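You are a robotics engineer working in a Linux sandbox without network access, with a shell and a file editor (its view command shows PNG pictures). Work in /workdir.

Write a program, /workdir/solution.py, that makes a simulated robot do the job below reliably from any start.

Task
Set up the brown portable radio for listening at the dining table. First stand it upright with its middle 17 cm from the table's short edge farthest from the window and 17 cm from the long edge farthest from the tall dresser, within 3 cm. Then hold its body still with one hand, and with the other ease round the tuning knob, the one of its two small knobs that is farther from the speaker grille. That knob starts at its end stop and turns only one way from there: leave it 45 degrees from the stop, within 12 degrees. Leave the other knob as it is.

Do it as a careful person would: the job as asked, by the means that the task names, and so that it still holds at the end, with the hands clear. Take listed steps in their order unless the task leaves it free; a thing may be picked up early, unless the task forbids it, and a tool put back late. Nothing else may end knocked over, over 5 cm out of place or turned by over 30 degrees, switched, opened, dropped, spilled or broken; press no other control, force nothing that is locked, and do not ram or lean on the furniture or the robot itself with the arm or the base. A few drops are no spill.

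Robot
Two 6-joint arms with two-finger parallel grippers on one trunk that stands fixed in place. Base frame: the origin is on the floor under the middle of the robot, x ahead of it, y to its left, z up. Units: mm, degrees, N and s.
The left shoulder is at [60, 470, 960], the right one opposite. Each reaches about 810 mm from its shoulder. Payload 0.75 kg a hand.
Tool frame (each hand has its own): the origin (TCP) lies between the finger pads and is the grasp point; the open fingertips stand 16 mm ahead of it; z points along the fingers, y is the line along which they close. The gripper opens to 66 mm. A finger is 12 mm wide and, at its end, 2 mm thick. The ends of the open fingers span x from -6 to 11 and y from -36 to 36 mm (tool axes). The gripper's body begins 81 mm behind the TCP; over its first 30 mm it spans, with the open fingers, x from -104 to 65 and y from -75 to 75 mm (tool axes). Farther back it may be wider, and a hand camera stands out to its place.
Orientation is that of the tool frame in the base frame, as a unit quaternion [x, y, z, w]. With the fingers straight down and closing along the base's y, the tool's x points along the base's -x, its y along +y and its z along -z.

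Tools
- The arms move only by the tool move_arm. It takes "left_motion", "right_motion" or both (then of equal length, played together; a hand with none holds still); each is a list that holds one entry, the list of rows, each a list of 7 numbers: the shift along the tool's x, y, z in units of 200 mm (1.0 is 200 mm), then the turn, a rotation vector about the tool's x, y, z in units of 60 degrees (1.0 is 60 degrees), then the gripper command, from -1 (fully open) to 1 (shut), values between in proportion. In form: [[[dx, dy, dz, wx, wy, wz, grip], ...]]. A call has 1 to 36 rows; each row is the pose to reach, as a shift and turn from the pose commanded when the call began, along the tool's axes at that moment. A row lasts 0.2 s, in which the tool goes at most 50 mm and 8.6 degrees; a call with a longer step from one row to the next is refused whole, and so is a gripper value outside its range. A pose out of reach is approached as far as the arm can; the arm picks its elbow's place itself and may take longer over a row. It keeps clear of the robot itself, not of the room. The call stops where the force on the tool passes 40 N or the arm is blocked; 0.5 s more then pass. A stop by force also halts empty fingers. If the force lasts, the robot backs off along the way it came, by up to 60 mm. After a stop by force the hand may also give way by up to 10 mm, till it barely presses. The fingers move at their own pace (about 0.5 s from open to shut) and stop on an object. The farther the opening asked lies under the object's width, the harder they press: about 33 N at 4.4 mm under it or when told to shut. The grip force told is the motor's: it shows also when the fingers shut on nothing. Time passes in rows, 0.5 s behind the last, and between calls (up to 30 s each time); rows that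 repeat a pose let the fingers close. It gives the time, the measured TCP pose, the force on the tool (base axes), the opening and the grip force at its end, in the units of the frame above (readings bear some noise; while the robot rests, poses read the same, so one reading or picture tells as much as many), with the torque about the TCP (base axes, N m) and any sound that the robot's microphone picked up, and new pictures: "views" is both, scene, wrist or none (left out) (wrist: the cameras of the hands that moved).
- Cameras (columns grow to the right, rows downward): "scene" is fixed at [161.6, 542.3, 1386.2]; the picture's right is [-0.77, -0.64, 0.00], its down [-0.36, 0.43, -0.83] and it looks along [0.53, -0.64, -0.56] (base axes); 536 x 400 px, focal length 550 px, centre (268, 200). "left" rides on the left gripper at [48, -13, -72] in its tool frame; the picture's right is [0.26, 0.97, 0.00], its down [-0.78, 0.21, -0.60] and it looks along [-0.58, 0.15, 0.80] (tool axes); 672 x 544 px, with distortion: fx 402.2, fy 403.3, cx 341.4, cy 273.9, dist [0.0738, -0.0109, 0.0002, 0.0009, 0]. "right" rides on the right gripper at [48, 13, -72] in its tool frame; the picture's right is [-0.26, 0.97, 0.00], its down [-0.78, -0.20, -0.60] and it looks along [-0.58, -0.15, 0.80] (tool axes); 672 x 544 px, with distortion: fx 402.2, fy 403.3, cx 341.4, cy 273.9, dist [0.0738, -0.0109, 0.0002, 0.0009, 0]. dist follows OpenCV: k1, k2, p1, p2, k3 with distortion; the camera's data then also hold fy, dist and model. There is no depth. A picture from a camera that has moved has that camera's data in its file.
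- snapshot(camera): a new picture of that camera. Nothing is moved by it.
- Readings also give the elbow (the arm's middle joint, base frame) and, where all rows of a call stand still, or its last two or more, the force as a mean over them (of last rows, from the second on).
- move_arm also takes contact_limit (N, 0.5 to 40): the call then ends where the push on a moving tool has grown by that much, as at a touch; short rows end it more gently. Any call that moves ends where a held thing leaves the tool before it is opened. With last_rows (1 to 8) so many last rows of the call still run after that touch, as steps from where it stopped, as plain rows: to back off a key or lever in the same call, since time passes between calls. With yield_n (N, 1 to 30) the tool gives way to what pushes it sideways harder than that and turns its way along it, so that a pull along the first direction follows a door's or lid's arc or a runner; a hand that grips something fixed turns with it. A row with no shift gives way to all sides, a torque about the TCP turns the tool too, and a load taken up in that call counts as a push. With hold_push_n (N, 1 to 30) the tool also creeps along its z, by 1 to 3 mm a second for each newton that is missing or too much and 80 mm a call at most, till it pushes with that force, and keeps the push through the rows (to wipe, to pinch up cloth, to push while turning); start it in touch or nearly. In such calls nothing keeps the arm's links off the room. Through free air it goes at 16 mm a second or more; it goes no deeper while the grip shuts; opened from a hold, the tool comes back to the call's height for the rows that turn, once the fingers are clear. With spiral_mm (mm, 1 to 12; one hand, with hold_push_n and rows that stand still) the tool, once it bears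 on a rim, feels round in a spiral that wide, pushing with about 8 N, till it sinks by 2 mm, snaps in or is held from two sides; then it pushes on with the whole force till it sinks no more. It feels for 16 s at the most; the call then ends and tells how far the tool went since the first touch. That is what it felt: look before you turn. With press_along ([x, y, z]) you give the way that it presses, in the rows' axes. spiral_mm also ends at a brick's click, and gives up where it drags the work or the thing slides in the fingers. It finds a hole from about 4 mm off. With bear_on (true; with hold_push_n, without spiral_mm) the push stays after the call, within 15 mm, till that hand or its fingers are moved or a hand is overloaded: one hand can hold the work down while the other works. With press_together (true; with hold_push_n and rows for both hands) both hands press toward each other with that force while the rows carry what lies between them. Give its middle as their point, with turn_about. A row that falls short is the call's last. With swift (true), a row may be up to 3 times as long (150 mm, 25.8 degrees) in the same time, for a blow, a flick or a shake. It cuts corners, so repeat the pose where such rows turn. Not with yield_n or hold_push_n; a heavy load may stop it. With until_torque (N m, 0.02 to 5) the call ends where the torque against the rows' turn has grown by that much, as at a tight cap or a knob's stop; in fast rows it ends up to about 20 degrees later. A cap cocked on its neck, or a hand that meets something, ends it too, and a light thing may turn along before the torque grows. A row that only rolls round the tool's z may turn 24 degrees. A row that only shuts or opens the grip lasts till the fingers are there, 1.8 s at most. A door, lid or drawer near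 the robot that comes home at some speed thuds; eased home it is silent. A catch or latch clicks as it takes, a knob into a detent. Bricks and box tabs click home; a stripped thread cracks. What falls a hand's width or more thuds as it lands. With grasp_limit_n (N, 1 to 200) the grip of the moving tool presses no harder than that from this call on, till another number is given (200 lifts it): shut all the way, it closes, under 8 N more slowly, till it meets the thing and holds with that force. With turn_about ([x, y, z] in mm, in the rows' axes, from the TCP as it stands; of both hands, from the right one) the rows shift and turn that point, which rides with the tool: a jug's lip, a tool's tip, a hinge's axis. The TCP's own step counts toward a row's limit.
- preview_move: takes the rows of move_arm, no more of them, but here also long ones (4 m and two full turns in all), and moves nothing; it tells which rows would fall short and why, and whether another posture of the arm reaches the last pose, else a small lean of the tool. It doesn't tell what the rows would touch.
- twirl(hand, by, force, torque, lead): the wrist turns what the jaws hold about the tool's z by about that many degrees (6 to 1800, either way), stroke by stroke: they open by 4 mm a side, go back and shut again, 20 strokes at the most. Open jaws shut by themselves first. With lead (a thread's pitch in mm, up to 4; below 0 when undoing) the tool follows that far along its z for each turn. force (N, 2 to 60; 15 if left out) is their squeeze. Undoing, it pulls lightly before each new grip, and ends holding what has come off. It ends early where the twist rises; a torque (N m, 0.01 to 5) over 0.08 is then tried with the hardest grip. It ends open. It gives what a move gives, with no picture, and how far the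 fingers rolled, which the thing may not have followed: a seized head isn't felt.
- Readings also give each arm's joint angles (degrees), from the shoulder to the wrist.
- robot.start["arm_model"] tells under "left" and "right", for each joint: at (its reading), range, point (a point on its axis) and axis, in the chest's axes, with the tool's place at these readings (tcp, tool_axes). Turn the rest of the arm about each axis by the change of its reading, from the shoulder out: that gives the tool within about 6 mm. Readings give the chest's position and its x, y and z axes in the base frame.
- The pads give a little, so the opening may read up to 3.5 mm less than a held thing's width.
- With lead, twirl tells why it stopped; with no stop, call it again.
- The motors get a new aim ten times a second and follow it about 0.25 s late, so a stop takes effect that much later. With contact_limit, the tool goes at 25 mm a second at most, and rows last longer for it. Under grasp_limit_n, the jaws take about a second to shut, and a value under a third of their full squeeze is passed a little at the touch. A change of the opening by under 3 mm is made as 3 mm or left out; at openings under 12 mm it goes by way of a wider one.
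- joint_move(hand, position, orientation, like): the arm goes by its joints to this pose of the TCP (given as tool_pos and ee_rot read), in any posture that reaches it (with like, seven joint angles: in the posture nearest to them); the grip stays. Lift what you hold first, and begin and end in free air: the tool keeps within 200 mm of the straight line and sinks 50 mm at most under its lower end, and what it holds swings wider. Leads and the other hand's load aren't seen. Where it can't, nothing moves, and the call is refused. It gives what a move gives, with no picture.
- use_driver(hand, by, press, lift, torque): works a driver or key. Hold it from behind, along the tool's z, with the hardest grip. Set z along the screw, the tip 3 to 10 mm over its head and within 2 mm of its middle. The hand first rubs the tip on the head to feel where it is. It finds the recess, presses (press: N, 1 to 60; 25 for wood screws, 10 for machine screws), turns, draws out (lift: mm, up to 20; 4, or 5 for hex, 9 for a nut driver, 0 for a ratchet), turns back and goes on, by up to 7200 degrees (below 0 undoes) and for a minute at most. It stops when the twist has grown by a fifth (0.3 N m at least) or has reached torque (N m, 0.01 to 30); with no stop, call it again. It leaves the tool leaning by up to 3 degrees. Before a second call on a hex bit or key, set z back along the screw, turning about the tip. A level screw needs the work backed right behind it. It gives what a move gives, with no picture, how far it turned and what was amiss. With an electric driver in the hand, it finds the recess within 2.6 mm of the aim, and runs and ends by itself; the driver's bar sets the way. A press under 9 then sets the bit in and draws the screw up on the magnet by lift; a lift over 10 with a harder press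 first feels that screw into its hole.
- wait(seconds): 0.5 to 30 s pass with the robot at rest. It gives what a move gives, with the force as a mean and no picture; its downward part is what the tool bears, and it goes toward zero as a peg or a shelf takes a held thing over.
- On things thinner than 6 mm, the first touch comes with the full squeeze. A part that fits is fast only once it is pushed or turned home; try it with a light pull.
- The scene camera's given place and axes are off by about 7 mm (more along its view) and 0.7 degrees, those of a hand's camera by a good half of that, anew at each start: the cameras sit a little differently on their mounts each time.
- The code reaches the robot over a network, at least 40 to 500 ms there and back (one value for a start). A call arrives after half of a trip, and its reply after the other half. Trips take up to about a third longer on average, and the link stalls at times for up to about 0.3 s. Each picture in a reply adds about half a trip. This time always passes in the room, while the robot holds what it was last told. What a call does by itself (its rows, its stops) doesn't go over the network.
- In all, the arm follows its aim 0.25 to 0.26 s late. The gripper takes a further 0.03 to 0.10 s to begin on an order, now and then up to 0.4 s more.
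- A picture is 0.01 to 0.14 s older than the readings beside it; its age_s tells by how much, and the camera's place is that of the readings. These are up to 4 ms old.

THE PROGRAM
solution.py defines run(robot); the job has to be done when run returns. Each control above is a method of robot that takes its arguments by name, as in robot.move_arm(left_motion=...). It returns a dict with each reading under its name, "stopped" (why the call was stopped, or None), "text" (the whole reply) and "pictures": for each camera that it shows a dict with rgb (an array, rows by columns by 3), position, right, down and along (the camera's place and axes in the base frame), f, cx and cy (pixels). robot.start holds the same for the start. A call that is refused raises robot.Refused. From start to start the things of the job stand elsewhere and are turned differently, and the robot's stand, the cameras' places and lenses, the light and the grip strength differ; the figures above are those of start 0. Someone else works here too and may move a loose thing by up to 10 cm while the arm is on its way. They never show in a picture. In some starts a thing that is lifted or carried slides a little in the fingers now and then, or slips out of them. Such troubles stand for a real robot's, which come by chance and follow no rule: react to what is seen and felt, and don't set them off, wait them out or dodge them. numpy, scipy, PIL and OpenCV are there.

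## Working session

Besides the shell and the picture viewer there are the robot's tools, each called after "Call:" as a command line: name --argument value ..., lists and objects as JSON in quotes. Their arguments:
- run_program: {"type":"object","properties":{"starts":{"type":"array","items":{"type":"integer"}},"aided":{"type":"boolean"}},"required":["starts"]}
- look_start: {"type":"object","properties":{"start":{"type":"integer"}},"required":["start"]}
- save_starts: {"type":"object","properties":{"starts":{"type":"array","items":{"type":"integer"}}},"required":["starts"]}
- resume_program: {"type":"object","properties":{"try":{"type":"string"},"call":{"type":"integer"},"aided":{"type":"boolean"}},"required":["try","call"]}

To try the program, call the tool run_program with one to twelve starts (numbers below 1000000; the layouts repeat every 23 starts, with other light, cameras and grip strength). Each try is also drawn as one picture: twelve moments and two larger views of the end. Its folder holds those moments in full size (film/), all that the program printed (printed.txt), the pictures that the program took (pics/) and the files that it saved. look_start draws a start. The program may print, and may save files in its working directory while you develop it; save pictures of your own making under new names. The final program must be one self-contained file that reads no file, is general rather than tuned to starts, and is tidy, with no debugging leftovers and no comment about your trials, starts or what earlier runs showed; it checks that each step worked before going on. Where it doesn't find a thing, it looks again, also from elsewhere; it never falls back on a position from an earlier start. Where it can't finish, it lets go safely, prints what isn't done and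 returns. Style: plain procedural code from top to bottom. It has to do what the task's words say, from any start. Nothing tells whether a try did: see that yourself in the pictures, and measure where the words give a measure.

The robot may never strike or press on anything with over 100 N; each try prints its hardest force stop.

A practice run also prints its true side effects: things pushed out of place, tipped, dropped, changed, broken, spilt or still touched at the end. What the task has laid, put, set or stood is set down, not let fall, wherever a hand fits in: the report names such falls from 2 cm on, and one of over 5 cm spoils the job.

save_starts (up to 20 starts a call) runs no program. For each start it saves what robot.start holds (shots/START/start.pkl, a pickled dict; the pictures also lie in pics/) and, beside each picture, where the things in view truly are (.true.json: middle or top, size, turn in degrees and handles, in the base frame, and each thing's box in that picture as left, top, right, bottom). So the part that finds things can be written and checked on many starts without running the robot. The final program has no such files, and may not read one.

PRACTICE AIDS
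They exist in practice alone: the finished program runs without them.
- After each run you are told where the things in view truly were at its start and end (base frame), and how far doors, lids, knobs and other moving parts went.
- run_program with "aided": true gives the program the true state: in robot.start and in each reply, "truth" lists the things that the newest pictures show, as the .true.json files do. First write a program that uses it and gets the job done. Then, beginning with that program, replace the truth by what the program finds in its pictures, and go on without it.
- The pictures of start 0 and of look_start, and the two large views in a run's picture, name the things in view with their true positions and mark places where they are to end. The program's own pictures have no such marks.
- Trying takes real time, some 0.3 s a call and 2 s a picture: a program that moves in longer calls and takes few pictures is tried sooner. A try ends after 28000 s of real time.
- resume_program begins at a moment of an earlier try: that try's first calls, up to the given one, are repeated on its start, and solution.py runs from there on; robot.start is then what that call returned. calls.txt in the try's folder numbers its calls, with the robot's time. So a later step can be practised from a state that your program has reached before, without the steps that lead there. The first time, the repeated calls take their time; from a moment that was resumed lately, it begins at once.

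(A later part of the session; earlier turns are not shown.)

```bash
cd /workdir && cat dev/p2_table.py dev/p3_arm.py
```

```text
# ---------------------------------------------------------------- finding the table's corner

def table_top(view, camera, radio, points):
    """How much like wood the picture is at points of the table's plane, and whether they show."""
    shows = view["free"].copy()
    box = carry_points(radio, grid([-65, 50], [-137, 137], [0, HANDLE_Z + 10]))
    hull = cv2.convexHull(project(view, camera, box).clip(-5000, 5000).astype(np.int32))
    cv2.fillConvexPoly(shows, hull, 0)
    pixels = project(view, camera, points.reshape(-1, 3)).reshape(points.shape[:-1] + (2,))
    return sample(view["wood"], pixels), sample(shows, pixels).astype(np.float32)


def corner_search(sights, radio):
    """The corner that best parts wood from floor. Its x and y axes run along the table's edges."""
    cell = 5.0
    ticks = np.arange(-560, 400, cell)
    plane = np.c_[grid(ticks, ticks), np.zeros(len(ticks) ** 2)]
    best = (-np.inf, None)
    for yaw in np.arange(-75, -14, 2.5):
        frame = upright(radio[:3, 3], yaw)
        points = carry_points(frame, plane).reshape(len(ticks), len(ticks), 3)
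        edges = np.zeros((2,) + points.shape[:2])
        for view, camera in sights:
            wood, shows = table_top(view, camera, radio, points)
            for k, (w, s) in enumerate(((wood, shows), (wood.T, shows.T))):
                inside, outside = (np.median([np.roll(w, -n * way, 1) for n in (1, 2, 3, 5, 7)], 0)
                                   for way in (1, -1))
                step = np.tanh((inside - outside) / 0.5) * s * np.roll(s, 5, 1) * np.roll(s, -5, 1)
                total = np.cumsum(step[::-1], 0)[::-1]
                total[:-90] -= total[90:]
                total[15:] -= np.maximum(np.cumsum(step, 0)[15:] - np.cumsum(step, 0)[:-15], 0)
                edges[k] += total.T if k else total
        score = np.sqrt(np.maximum(edges, 0)).sum(0) * (ticks[:, None] < -20) * (ticks < -20)
        i, j = np.unravel_index(np.argmax(score), score.shape)
        if score[i, j] > best[0]:
            best = (score[i, j], upright(points[i, j], yaw))
    return best[1]


def find_corner(sights, radio):
    """The table's near corner from (view, camera pose) pairs, or None if an edge is not clear."""
    corner = corner_search(sights, radio)
    lengths = np.arange(15, 450, 8.0)
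    for reach in (16, 10, 6):
        offsets = np.arange(-reach - 8, reach + 8.1)
        slopes, misses, weights, counts = [], [], [], np.zeros(2)
        for view, camera in sights:
            for k, (along, inward) in enumerate(((X, Y), (Y, X))):
                eye = (inverse(corner) @ camera)[:3, 3]
                rim = max(-eye @ inward, 0) * TABLE_RIM / (eye[2] + TABLE_RIM)
                lines = lengths[:, None, None] * along + (offsets[:, None] - rim) * inward
                wood, shows = table_top(view, camera, radio, carry_points(corner, lines))
                wood = cv2.blur(wood, (1, 3))
                sums = cv2.blur(wood, (7, 1))
                steps = sums[:, 12:-4] - sums[:, 4:-12]
                miss, height = strongest(offsets[8:-8], steps, reach)
                good = (shows.min(1) > 0) & (height > 0.12)
                counts[k] += np.sum(good & (np.abs(miss) < 5))
                slopes.append(np.c_[np.tile(inward[:2], (len(lengths), 1)), lengths * (1 - 2 * k)])
                misses.append(miss)
                weights.append(good * np.minimum(height / 0.5, 1) / (1 + (miss / reach) ** 2)
                               / (1 + (rim / 4) ** 2))
        slope, miss, weight = (np.concatenate(part) for part in (slopes, misses, weights))
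        step = np.linalg.solve(slope.T * weight @ slope + np.diag([1, 1, 1e4]), slope.T @ (weight * miss))
        corner = corner @ pose(turn(Z, np.degrees(step[2])), [step[0], step[1], 0])
    return corner if counts.min() >= 15 else None


def level(radio):
    """The nearest pose in which the radio stands upright on the table."""
    return upright(carry_points(radio, 90 * Z[None])[0], bearing(radio[:3, 1]) - 90)


# ---------------------------------------------------------------- the arms

def wrist(tool):
    return tool[..., :3, 3] - HAND_LENGTH * tool[..., :3, 2]


def from_wrist(axes, place):
    return pose(axes, place + HAND_LENGTH * axes[:, 2])


def arm_angles(hand, tool):
    """The arm's bearing, the upper arm's rise and the elbow's bend for a pose of the tool."""
    x, y, z = np.moveaxis(wrist(tool) - SHOULDER[hand], -1, 0)
    cosine = (x * x + y * y + z * z - UPPER_ARM ** 2 - FOREARM ** 2) / (2 * UPPER_ARM * FOREARM)
    bend = np.arccos(np.clip(cosine, -1, 1))
    rise = np.arctan2(z, np.hypot(x, y)) + np.arctan2(np.sin(bend), UPPER_ARM / FOREARM + np.cos(bend))
    return np.degrees(np.stack([np.arctan2(y, x), rise, bend], -1))


def forearm(hand, angles):
    """The pose of the forearm's end, with x along the forearm."""
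    upper = turn(Z, angles[..., 0]) @ turn(Y, -angles[..., 1])
    axes = upper @ turn(Y, angles[..., 2])
    return pose(axes, SHOULDER[hand] + UPPER_ARM * upper[..., 0] + FOREARM * axes[..., 0])


def wrist_angles(hand, tool):
    """How far the hand is bent down from the forearm, and how far that bend is rolled aside."""
    pointing = (inverse(forearm(hand, arm_angles(hand, tool))) @ tool)[..., :3, 2]
    return np.degrees([np.arccos(pointing[..., 0]), np.arctan2(pointing[..., 1], -pointing[..., 2])])


def strain(hand, tools):
    """How awkward poses are: the arm near full stretch, the hand in line with the forearm, or
    the forearm rolled far round."""
    elbow, (bend, roll) = arm_angles(hand, tools)[..., 2], wrist_angles(hand, tools)
    return ((np.maximum(58 - elbow, 0) ** 2 + np.maximum(27 - bend, 0) ** 2) / 4
            + np.maximum(np.abs(roll) - 50, 0))


# ---------------------------------------------------------------- moving the arms

def new_rig(robot):
    """All that is known about the robot: its readings, commands, cameras and the hands' errors."""
    rig = {"robot": robot, "now": robot.start, "opening": dict.fromkeys(HANDS, WIDE_OPEN),
           "leads": {hand: FIRST_LEADS.copy() for hand in HANDS}, "mounts": {}, "watchers": {},
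           "errors": dict.fromkeys(HANDS, (np.eye(3), np.zeros(3)))}
    rig["aims"] = {hand: read_pose(rig, hand) for hand in HANDS}
    rig["lookout_errors"] = dict(rig["errors"])
    return rig


def read_pose(rig, hand):
    axes = Rotation.from_quat(rig["now"][hand + "_ee_rot"]).as_matrix()
    return pose(axes, rig["now"][hand + "_tool_pos"])


def true_pose(rig, hand):
    """Where the hand is, by its reading and the error that its last look has shown."""
    (lean, offset), reading = rig["errors"][hand], read_pose(rig, hand)
    return from_wrist(lean @ reading[:3, :3], wrist(reading) + offset)


def reading_for(rig, hand, tool):
    lean, offset = rig["errors"][hand]
    return from_wrist(lean.T @ tool[:3, :3], wrist(tool) - offset)


def lead_of(rig, hand):
    """By how much the command is ahead of each of the arm's three angles."""
    return arm_angles(hand, rig["aims"][hand]) - arm_angles(hand, read_pose(rig, hand))


def arm_torques(rig, hand):
    """With how many N m the shoulder and the elbow lift, their friction included."""
    place, force = wrist(read_pose(rig, hand)), np.array(rig["now"][hand + "_ft_force"])
    axis = unit(np.cross(place - SHOULDER[hand], Z))
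    return np.cross(force, place - [SHOULDER[hand], rig["now"][hand + "_elbow"]]) @ axis / 1000


def send(rig, aims, **options):
    """Commands each hand through its list of poses; tells why the call was stopped, if it was."""
    for hand, path in aims.items():
        steps = inverse(rig["aims"][hand]) @ np.array(path)
        grip = np.full(len(steps), 1 - 2 * rig["opening"][hand] / WIDE_OPEN)
        rows = np.c_[steps[:, :3, 3] / 200, rotation_vector(steps[:, :3, :3]) / 60, grip]
        options[hand + "_motion"] = [rows.round(6).tolist()]
    rig["now"] = rig["robot"].move_arm(**options)
    for hand, path in aims.items():
        rig["aims"][hand] = read_pose(rig, hand) if rig["now"]["stopped"] else path[-1]
    return rig["now"]["stopped"]


def play(rig, paths, push=None, **options):
    """Runs the hands through true poses; tells why the call was stopped, if it was.

    Friction holds a joint until its command leads it far enough, so each joint gets the lead that
    it last needed for the same direction. Where a hand bears on something, push changes its leads.
    """
    aims, ways = {}, {}
    for hand, path in paths.items():
        tools = np.array([read_pose(rig, hand)] * 3 + [reading_for(rig, hand, tool) for tool in path])
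        angles, leads, way = arm_angles(hand, tools), [lead_of(rig, hand)], np.zeros(3)
        for row in range(1, len(tools)):
            if push is None:
                ahead = angles[min(row + 4, len(tools) - 1)] - angles[row - 1]
                way = np.where(np.abs(ahead) > 0.15, np.sign(ahead), way)
                change = np.select([way > 0, way < 0], rig["leads"][hand] - leads[-1])
            else:
                change = np.divide(push, len(tools) - 1)
            leads.append(leads[-1] + np.clip(change, -1.1, 1.1))
        forearms, on_forearm = forearm(hand, angles + leads), inverse(forearm(hand, angles)) @ tools
        twist = inverse(forearms[0]) @ rig["aims"][hand] @ inverse(on_forearm[0])
        aims[hand], ways[hand] = (forearms @ twist @ on_forearm)[1:], way
    stopped = send(rig, aims, **options)
    for hand, way in ways.items():
        learned = np.array([way > 0, way < 0]) & (not stopped)
        rig["leads"][hand] = np.where(learned, np.clip(lead_of(rig, hand), -3.5, 3.5), rig["leads"][hand])
    dev_move(rig, paths)  #DEV
    return stopped


def glide(rig, goals, pace=1.0, **options):
    """Moves the hands straight to their goals, with a soft start and end."""
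    starts = {hand: true_pose(rig, hand) for hand in goals}
    rows = max(np.max(np.divide(apart(starts[hand], goals[hand]), (21, 4))) for hand in goals)
    shares = np.linspace(0, 1, int(np.clip(np.ceil(rows / pace), 2, 34)) + 1)[1:]
    shares -= np.sin(2 * np.pi * shares) / (4 * np.pi)
    paths = {hand: [between(starts[hand], goals[hand], s) for s in shares] for hand in goals}
    return play(rig, paths, **options)


def reach(rig, goals, pace=1.0, within=10.0, tries=4):
    """Glides to the goals and corrects what is missing; tells whether the hands got there."""
    for _ in range(tries):
        if glide(rig, goals, pace):
            return False
        if all(apart(true_pose(rig, hand), goal)[0] < within for hand, goal in goals.items()):
            return True
    return all(apart(true_pose(rig, hand), goal)[0] < within + 4 for hand, goal in goals.items())


def hoist(rig, hand, target, torque=HOLDING_TORQUE):
    """Moves a loaded hand like a crane: the shoulder only holds, and the elbow sets the height."""
    angles, wanted = arm_angles(hand, read_pose(rig, hand)), reading_for(rig, hand, target)
    height = wrist(wanted)[2] - SHOULDER[hand][2] - UPPER_ARM * np.sin(np.radians(angles[1]))
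    angles[0], angles[2] = arm_angles(hand, wanted)[0], angles[1] - np.degrees(np.arcsin(height / FOREARM))
    push = np.clip(0.8 * (torque - arm_torques(rig, hand)[0]) / SHOULDER_STIFFNESS, -2, 2)
    target = shifted(target, forearm(hand, angles)[:3, 3] - wrist(wanted))
    return glide(rig, {hand: target}, 0.3, push=push * Y)


def relax(rig, hand):
    """Takes the strain out of shoulder and elbow, so that the hand does not jump when it opens."""
    for _ in range(3):
        push = np.r_[0, arm_torques(rig, hand) / [-SHOULDER_STIFFNESS, ELBOW_STIFFNESS]]
        if np.abs(push).max() < 0.5:
            return
        play(rig, {hand: [true_pose(rig, hand)] * 2}, push=push)


def set_opening(rig, hand, opening, **options):
    rig["opening"][hand] = opening
    send(rig, {hand: [rig["aims"][hand]] * 2}, **options)
    dev_move(rig, {hand: [true_pose(rig, hand)]})  #DEV
    return rig["now"][hand + "_finger_gap"]


def swing_to(rig, hand, tool, like):
    """Goes by the joints, which can turn the wrist over; tells whether that was possible."""
    reading = reading_for(rig, hand, tool)
    orientation = Rotation.from_matrix(reading[:3, :3]).as_quat()
    try:
        rig["now"] = rig["robot"].joint_move(hand=hand, position=reading[:3, 3].tolist(),
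                                             orientation=orientation.tolist(), like=like)
    except rig["robot"].Refused as why:
        dev("refused", why)  #DEV
        return False
    rig["aims"][hand] = read_pose(rig, hand) if rig["now"]["stopped"] else reading
    dev_move(rig, {hand: [tool]})  #DEV
    return not rig["now"]["stopped"]


# ---------------------------------------------------------------- looking

def take_view(rig, camera, far=False):
    """A new picture. Far views with open fingers also serve to find the camera's true mount."""
    view = make_view(rig["robot"].snapshot(camera=camera)["pictures"][camera])
    if camera in HANDS:
        tool, gap = read_pose(rig, camera), rig["now"][camera + "_finger_gap"]
        view["mount"] = learn_mount(rig, camera, view, inverse(tool) @ view["camera"],
                                    far and gap > WIDE_OPEN - 1)
        view["camera"] = true_pose(rig, camera) @ view["mount"]
        hide_fingers(view, view["mount"], gap)
    return view


def learn_mount(rig, hand, view, nominal, usable):
    known = rig["mounts"].setdefault(hand, {"mount": nominal, "quality": 0.0, "cues": []})
    if usable and (len(known["cues"]) < 2 or known["quality"] < 0.93):
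        known["cues"].append(view["cues"])
        mount, quality = fit_mount(view, np.mean(known["cues"], 0), nominal)
        if quality > known["quality"] - 0.05:
            known.update(mount=mount, quality=quality)
        dev("mount", hand, len(known["cues"]), quality, mount[:3, 3] - nominal[:3, 3])  #DEV
    return known["mount"]


def place_hand(rig, hand, view, fit, radio):
    """Learns how far the hand is from its reading, from where its camera sees the radio."""
    tool, reading = radio @ fit["camera"] @ inverse(view["mount"]), read_pose(rig, hand)
    rig["errors"][hand] = tool[:3, :3] @ reading[:3, :3].T, wrist(tool) - wrist(reading)


def sight_radio(rig, hand, radio, far=False):
    """Sets the hand right by the radio. Gives its view and fit, or None if the radio has gone."""
    view = take_view(rig, hand, far)
    fit = refind_radio(view, radio)
    jump = apart(true_pose(rig, hand), radio @ fit["camera"] @ inverse(view["mount"]))
    dev_fit("sight", hand, view, fit, radio, jump)  #DEV
    if not fit["sure"] or jump[0] > 40 or jump[1] > 10:
        return None
    place_hand(rig, hand, view, fit, radio)
    return view, fit
```

```bash
cd /workdir && cat dev/p4_place.py dev/p5_knob.py dev/p6_run.py dev/dev.py; cat tmp/n.sh
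```

```text
# ---------------------------------------------------------------- surveying the table

def look_round(rig):
    """Finds the radio and where it is to stand, from one pair of lookouts after the other."""
    for ahead, aside, height, inward, raised in LOOKOUTS:
        rig["errors"], rig["opening"] = dict(rig["lookout_errors"]), dict.fromkeys(HANDS, WIDE_OPEN)
        glide(rig, {hand: pose(turn(Z, -inward * side) @ turn(Y, -raised) @ FINGERS_DOWN,
                               [ahead, aside * side, height]) for hand, side in SIDE.items()})
        views = {camera: take_view(rig, camera, far=True) for camera in ("scene",) + HANDS}
        fits = {camera: search_radio(view, 1.0 if camera == "scene" else 3.5)
                for camera, view in views.items()}
        for camera in fits: dev_fit("search", camera, views[camera], fits[camera], np.eye(4))  #DEV
        fits = {camera: fit for camera, fit in fits.items() if fit["sure"]}
        if not any(hand in fits for hand in HANDS):
            continue
        found = [(level(fit["radio"]), 8 if camera == "scene" else 1) for camera, fit in fits.items()]
        yaw = np.average([bearing(r[:3, 0]) for r, _ in found], weights=[w for _, w in found])
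        radio = upright(np.mean([r[:3, 3] for r, _ in found], 0), yaw)
        if any(apart(r, radio)[0] > 45 for r, _ in found):
            continue
        corner = find_corner([(views[c], radio @ fit["camera"]) for c, fit in fits.items()], radio)
        if corner is None:
            dev("no corner")  #DEV
            continue
        for hand in HANDS:
            if hand in fits:
                place_hand(rig, hand, views[hand], fits[hand], radio)
        rig["lookout_errors"] = dict(rig["errors"])
        rig["watchers"] = {camera: radio @ fit["camera"] for camera, fit in fits.items()}
        goal = carry_points(corner, np.array([[FROM_EDGES, FROM_EDGES, 0]]))[0, :2]
        dev("survey", radio[:2, 3], yaw, "goal", goal, "corner yaw", bearing(corner[:3, 0]), "off", radio[:2, 3] - goal)  #DEV
        return radio, goal
    raise GiveUp("the radio and the table's corner were not both found")


def watch(rig, busy, radio):
    """The radio's pose as a camera that has stood still sees it, or None if none sees it."""
    for camera in sorted(set(rig["watchers"]) - {busy}):
        view = take_view(rig, camera)
        view["camera"] = rig["watchers"][camera]
        fit = refind_radio(view, radio)
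        if not fit["sure"]:
            fit = search_radio(view, 1.0)
        dev_fit("watch", camera, view, fit, radio)  #DEV
        if fit["sure"]:
            return fit["radio"]
    return None


# ---------------------------------------------------------------- taking the radio by its handle

def handle_grip(hand, forward, sideways):
    """The tool's pose on the middle of the handle, leaning in from the front and from the side."""
    side = SIDE[hand]
    axes = turn(Y, -forward) @ turn(X, -sideways * side) @ turn(Z, -90 * side) @ FINGERS_DOWN
    return pose(axes, HANDLE_Z * Z - axes @ HANDLE_IN_FINGERS)


def looking_pose(rig, hand, radio, grip):
    """An easy pose, turned little from the grip, in which the hand's camera sees the radio's front."""
    mount, choices = rig["mounts"][hand]["mount"], []
    ray = grip[:3, :3] @ mount[:3, :3] @ unit(np.array([0, -0.25, 1]))
    for aside in range(5, 61, 5):
        eye = turn(Z, -aside * SIDE[hand]) @ [-230, 0, 340]
        wanted = unit([-43, -10, 100] - eye)
        axes = turn(unit(np.cross(ray, wanted)), np.degrees(np.arccos(ray @ wanted))) @ grip[:3, :3]
        tool = radio @ pose(axes, eye - axes @ mount[:3, 3])
        choices.append((strain(hand, tool) + abs(aside - 35), aside, tool))
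    dev("looking", min(choices)[:2])  #DEV
    return min(choices)[2]


def reach_handle(rig, hand, radio, grip):
    """Takes a close look at the radio and brings the open fingers round its handle.

    Gives False, with the hand clear of it, if the radio is no longer where it was.
    """
    if not reach(rig, {hand: looking_pose(rig, hand, radio, grip)}, within=25):
        return False
    if not sight_radio(rig, hand, radio, far=True):
        return False
    rig["opening"][hand] = HANDLE_OPENING
    hover = ahead_of(radio @ grip, -45)
    if reach(rig, {hand: shifted(hover, 25 * Z)}, within=25) and reach(rig, {hand: hover}, 0.5, 4):
        seen = watch(rig, hand, radio)
        if seen is None or np.all(np.less(apart(level(seen), radio), (10, 5))):
            if reach(rig, {hand: shifted(radio @ grip, 1.5 * Z)}, 0.3, 2.5, 3):
                return True
    leave_handle(rig, hand)
    return False


def leave_handle(rig, hand):
    set_opening(rig, hand, HANDLE_OPENING)
    clear = shifted(ahead_of(true_pose(rig, hand), -55), 4 * Z)
    glide(rig, {hand: clear}, 0.4)
    glide(rig, {hand: shifted(clear, [-30, 0, 60])})


# ---------------------------------------------------------------- carrying the radio

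def swing_costs(starts, ends):
    """What it costs to carry the radio from each start to each end, by hand and grip.

    Under the radio's weight the shoulder cannot draw the arm in, so the wrist has to keep its
    distance from the shoulder: the radio comes nearer by turning round the wrist.
    """
    costs = []
    for hand in HANDS:
        tools = [poses[:, None] @ handle_grip(hand, *GRIP_LEANS.T) for poses in (starts, ends)]
        radii = [np.linalg.norm((wrist(t) - SHOULDER[hand])[..., :2], axis=-1) for t in tools]
        costs.append(np.maximum(strain(hand, tools[0])[:, None], strain(hand, tools[1]))
                     + 4 * np.abs(radii[0][:, None] - radii[1]) + np.abs(GRIP_LEANS) @ [0.5, 0.3])
    return np.stack(costs, 2)


def plan_carry(radio, goal):
    """The hand, its grip and where it sets the radio down: at the goal, or else on the way."""
    ends, liking = upright(goal, FINAL_YAWS), 0.7 * np.abs(FINAL_YAWS - 22)
    costs = swing_costs(radio[None], ends)[0] + liking[:, None, None]
    if costs.min() > 110:
        ways = grid(np.arange(-20, 101, 20), np.arange(-100, 101, 20), np.arange(-20, 51, 10))
        ways = ways[np.abs(ways[:, 1]) < ways[:, 0] + 21]
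        halts = upright(goal + ways[:, :2], ways[:, 2])
        onward = (swing_costs(halts, ends).min((2, 3)) + liking).min(1)
        first = swing_costs(radio[None], halts)[0] + onward[:, None, None]
        if first.min() < costs.min():
            ends, costs = halts, first
    end, hand, grip = np.unravel_index(np.argmin(costs), costs.shape)
    dev("plan", costs.min(), HANDS[hand], GRIP_LEANS[grip], ends[end][:2, 3], bearing(ends[end][:3, 0]))  #DEV
    if costs.min() > 450:
        raise GiveUp("the radio's handle is out of reach")
    return HANDS[hand], handle_grip(HANDS[hand], *GRIP_LEANS[grip]), ends[end]


def holds_handle(rig, hand):
    return 4 < rig["now"][hand + "_finger_gap"] < 18


def set_down(rig, hand, held):
    """Lowers the radio in short steps until the table has taken its weight off the elbow."""
    for _ in range(12):
        tool = true_pose(rig, hand)
        if arm_torques(rig, hand)[1] < -1.2 or tool[2, 3] < held[2, 3] - 12 or not holds_handle(rig, hand):
            break
        if hoist(rig, hand, shifted(held, (tool[2, 3] - 4 - held[2, 3]) * Z), HOLDING_TORQUE - 1):
            break
    relax(rig, hand)


def carry_radio(rig, radio, goal):
    """Takes the radio by its handle, low over the table, toward the goal."""
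    hand, grip, end = plan_carry(radio, goal)
    if not reach_handle(rig, hand, radio, grip):
        return
    set_opening(rig, hand, 0.0)
    dev_look(rig, hand)  #DEV
    grip = inverse(radio) @ true_pose(rig, hand)
    legs = int(np.ceil(np.max(np.divide(apart(radio, end), (25, 8)))))
    stations = [(0, 4), (0, 10), (0, LIFT)] + [(share, LIFT) for share in np.linspace(0, 1, legs + 1)]
    place = radio
    for share, height in stations:
        if not holds_handle(rig, hand):
            break
        place = between(radio, end, share)
        if hoist(rig, hand, shifted(place @ grip, height * Z)):
            break
        watch(rig, hand, true_pose(rig, hand) @ inverse(grip))  #DEV
    set_down(rig, hand, place @ grip)
    watch(rig, hand, true_pose(rig, hand) @ inverse(grip))  #DEV
    leave_handle(rig, hand)

# ---------------------------------------------------------------- holding the radio

def hold_radio(rig, radio):
    """The left hand grips the handle and presses its fingertips on the body; tells if it does."""
    leans = np.arange(20, 51, 5)
    grips = shifted(handle_grip("left", 0, leans), HOLD_ASIDE * Y)
    grip = grips[np.argmin(strain("left", radio @ grips) + leans / 2)]
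    if not reach_handle(rig, "left", radio, grip):
        return False
    set_opening(rig, "left", 17.0)
    pressing = radio @ ahead_of(grip, (HOLD_Z - grip[2, 3]) / grip[2, 2])
    glide(rig, {"left": pressing}, 0.2)
    needed = rig["leads"]["left"][1, 1] - 1.4
    for _ in range(5):
        missing = needed - lead_of(rig, "left")[1]
        if missing > -0.3:
            break
        push = [0, max(missing, -2), (arm_torques(rig, "left")[1] + 3) / ELBOW_STIFFNESS]
        play(rig, {"left": [true_pose(rig, "left")] * 3}, push=push)
    set_opening(rig, "left", 0.0)
    dev_look(rig, "left", "scene"); watch(rig, "left", radio)  #DEV
    dev("hold", true_pose(rig, "left")[:3, 3] - pressing[:3, 3], missing)  #DEV
    if holds_handle(rig, "left") and missing > -0.7 and apart(true_pose(rig, "left"), pressing)[0] < 14:
        return True
    release_radio(rig)
    return False


def release_radio(rig):
    relax(rig, "left")
    leave_handle(rig, "left")


# ---------------------------------------------------------------- turning the knob

def knob_pose(roll, back):
    """The right hand, rolled about the tuning knob's axis and so far back from its grip on it."""
    axes = turn(X, roll) @ turn(Y, -64) @ FINGERS_DOWN
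    return pose(axes, TUNING_KNOB + (2.5 - back) * X - axes @ KNOB_IN_FINGERS)


def pointer_angle(view, fit):
    """How far clockwise from upright the tuning knob's white mark stands, or None if it is unclear."""
    lines = grid(np.arange(-180, 180, 1.0), np.arange(-0.8, 0.81, 0.2))
    marks = grid([-0.4], [-2.4, -0.6, 0.6, 2.4], np.linspace(5.3, 10.8, 8))
    points = TUNING_KNOB + (marks + lines[:, 1, None, None] * Y) @ np.swapaxes(turn(X, lines[:, 0]), 1, 2)
    pixels = project(view, fit["camera"], points.reshape(-1, 3)).reshape(len(lines), -1, 2)
    light = sample(view["light"].mean(2), pixels).reshape(len(lines), 4, -1)
    ridge = (light[:, 1:3].min(1) - light[:, ::3].max(1)).mean(1)
    best = ridge > 0.93 * ridge.max()
    dev("pointer", ridge.max(), lines[np.argmax(ridge)])  #DEV
    if ridge.max() < 0.3:
        return None
    return np.degrees(np.angle(np.exp(1j * np.radians(lines[best, 0])).sum()))


def read_knob(rig, radio, roll):
    """Looks at the tuning knob from a little way off and gives its mark's angle."""
    for back in (65, 85, 50):
        reach(rig, {"right": radio @ knob_pose(roll, back)}, 0.6, 6, 3)
        seen = sight_radio(rig, "right", radio)
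        angle = pointer_angle(*seen) if seen else None
        if angle is not None:
            return angle
    raise GiveUp("the tuning knob's mark could not be read")


def come_before_knob(rig, radio):
    """Brings the right hand before the radio with its wrist bent upward, which the knob needs."""
    for back, above in ((130, 110), (100, 140), (160, 150)):
        tool = radio @ shifted(knob_pose(0, back), above * Z)
        (swing, rise, elbow), (bend, roll) = arm_angles("right", tool), wrist_angles("right", tool)
        roll = roll % 360 - 180
        like = [float(a) for a in (swing, 90 - rise, 0, elbow, roll, -bend, -roll)]
        dev("like", np.array(like))  #DEV
        if swing_to(rig, "right", tool, like):
            if sight_radio(rig, "right", radio, far=True):
                return
    raise GiveUp("the right hand did not get before the tuning knob")


def twist_knob(rig, radio, by):
    """Pinches the tuning knob, eases it round by that much and lets it go."""
    rig["opening"]["right"] = KNOB_OPENING
    for back in (45, 20):
        reach(rig, {"right": radio @ knob_pose(-by / 2, back)}, 0.5, 2.5, 4)
        sight_radio(rig, "right", radio)
    if reach(rig, {"right": radio @ knob_pose(-by / 2, 0)}, 0.25, 2, 3):
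        dev_look(rig, "right")  #DEV
        if abs(set_opening(rig, "right", 0.0) - 2 * KNOB_RADIUS) < 6:
            dev_look(rig, "right")  #DEV
            axis = radio @ pose(np.eye(3), TUNING_KNOB)
            pinch = inverse(axis) @ true_pose(rig, "right")
            rolls = np.linspace(0, by, int(abs(by) / 2) + 2)[1:]
            play(rig, {"right": axis @ pose(turn(X, rolls), np.zeros(3)) @ pinch})
            dev_look(rig, "right", "scene")  #DEV
        set_opening(rig, "right", KNOB_OPENING)
    glide(rig, {"right": shifted(true_pose(rig, "right"), -35 * radio[:3, 0])}, 0.3)


def tune(rig, radio):
    """Turns the tuning knob away from its stop and measures by its mark how far it went."""
    come_before_knob(rig, radio)
    stop, turned, way = read_knob(rig, radio, 0), 0.0, 1
    for attempt in range(6):
        twist_knob(rig, radio, np.clip(way * KNOB_TURN - turned, -50, 50))
        turned = (read_knob(rig, radio, 0) - stop + 180) % 360 - 180
        dev("turned", turned)  #DEV
        if abs(turned - way * KNOB_TURN) < 5:
            return
    raise GiveUp("the tuning knob stands %.0f degrees from its stop" % abs(turned))


def leave_knob(rig, radio):
    glide(rig, {"right": radio @ shifted(knob_pose(0, 130), 60 * Z)}, 0.6)

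# ---------------------------------------------------------------- the job

def place_and_hold(rig):
    """Stands the radio at its place and takes hold of it there; gives its pose."""
    for _ in range(8):
        radio, goal = look_round(rig)
        yaw = bearing(radio[:3, 0])
        if np.linalg.norm(radio[:2, 3] - goal) > 16 or not FINAL_YAWS[0] - 10 < yaw < FINAL_YAWS[-1] + 10:
            carry_radio(rig, radio, goal)
        elif hold_radio(rig, radio):
            return radio
    raise GiveUp("the radio was not got to its place and held there")


def run(robot):
    rig = new_rig(robot)
    for hand in HANDS:
        take_view(rig, hand, far=True)
    starts = {hand: true_pose(rig, hand) for hand in HANDS}
    glide(rig, {hand: shifted(tool, [-60, 0, 1100 - tool[2, 3]]) for hand, tool in starts.items()})
    try:
        radio = place_and_hold(rig)
        tune(rig, radio)
        leave_knob(rig, radio)
        release_radio(rig)
        dev_look(rig, "right")  #DEV
    except GiveUp as why:
        print("Not done:", why)

# ---- development only
import pickle, sys
DEV = {"log": [], "text": open("notes.txt", "w"), "truth": {}, "calls": 0, "t": 0}
np.set_printoptions(precision=1, suppress=True, linewidth=250)


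def dev(*things):
    out = [("%.2f" % t if isinstance(t, (float, np.floating)) else str(np.array(t, float)) if isinstance(t, tuple) else str(t)) for t in things]
    print("[%d %.1f]" % (DEV["calls"], DEV["t"]), *out, file=DEV["text"], flush=True)


def dev_move(rig, paths):
    r = rig["now"]
    names = [f.f_code.co_name for f in (sys._getframe(k) for k in range(1, 5))]
    names = [n for n in names if n not in ("play", "glide")][:2]
    for hand, path in paths.items():
        tool = true_pose(rig, hand)
        dev(" ", "<".join(names), hand[0], "n=%d" % len(path), tool[:3, 3].round(), "err", tool[:3, 3] - path[-1][:3, 3],
            "%.1f" % apart(tool, path[-1])[1], "tau", arm_torques(rig, hand), "F%.0f" % np.linalg.norm(r[hand + "_ft_force"]), "lead", lead_of(rig, hand), "gap %.0f" % r[hand + "_finger_gap"],
            "q", np.delete(r[hand + "_joint angles"], 2).round().astype(int).tolist(), r["stopped"] or "",
            [l for l in r["text"].split("\n") if not l.startswith(("t:", "left_", "right_", "chest", "left joints", "right joints", "stops so far"))] or "")


def dev_fit(tag, cam, view, fit, radio, *more):
    seen = inverse(radio) @ fit["radio"]
    dev(tag, cam, "sure" if fit["sure"] else "UNSURE", fit["front"], fit["front_share"], fit["share"], "seen off", carry_points(seen, 90 * Z[None])[0] - 90 * Z, rotation_vector(seen[:3, :3]), *more)
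    if DEV["log"]:
        DEV["log"][-1].update(fit={k: v for k, v in fit.items()}, mount=view.get("mount"), tag=tag, radio=radio, camera=view["camera"])


class Logged:
    def __init__(self, robot):
        self.robot, self.Refused, self.start = robot, robot.Refused, robot.start
        self.now = robot.start
        self.keep(robot.start, "start")

    def keep(self, r, name):
        DEV["t"] = r.get("t", DEV["t"])
        if "left_tool_pos" in r:
            self.now = r
        for t in r.get("truth") or []:
            DEV["truth"][t["name"]] = t
        if r.get("truth") and r.get("pictures"):
            T = {t["name"]: t for t in r["truth"]}
            if "radio" in T:
                dev("   truth", T["radio"]["centre"], T["radio"]["yaw"] + 90, T["radio"]["tilt"], T["radio"]["foot_top_z"][0], [T[k]["now"] for k in ("radio tuning knob", "radio volume knob") if k in T])
        if r.get("pictures"):
            DEV["log"].append(dict(tag=name, call=DEV["calls"], r={k: v for k, v in self.now.items() if k != "pictures"}, pictures=r["pictures"], truth=dict(DEV["truth"])))
        return r

    def __getattr__(self, name):
        def call(**kw):
            DEV["calls"] += 1
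            return self.keep(getattr(self.robot, name)(**kw), name)
        return call


def dev_look(rig, *cams):
    for cam in cams:
        rig["robot"].snapshot(camera=cam)
        DEV["log"][-1]["tag"] = "dev"


plain_run = run


def run(robot):
    try:
        plain_run(Logged(robot))
    finally:
        pickle.dump(DEV["log"], open("log.pkl", "wb"))
#!/bin/bash
sed -e 's/place_and_hold/P/g; s/carry_radio/C/g; s/\.0\b//g; s/  */ /g; s/\[ /[/g; s/ \]/]/g; s/, / /g; s/^\[\([0-9]*\) [0-9.]*\]/\1/' $1/notes.txt | cut -c1-${2:-200}
```

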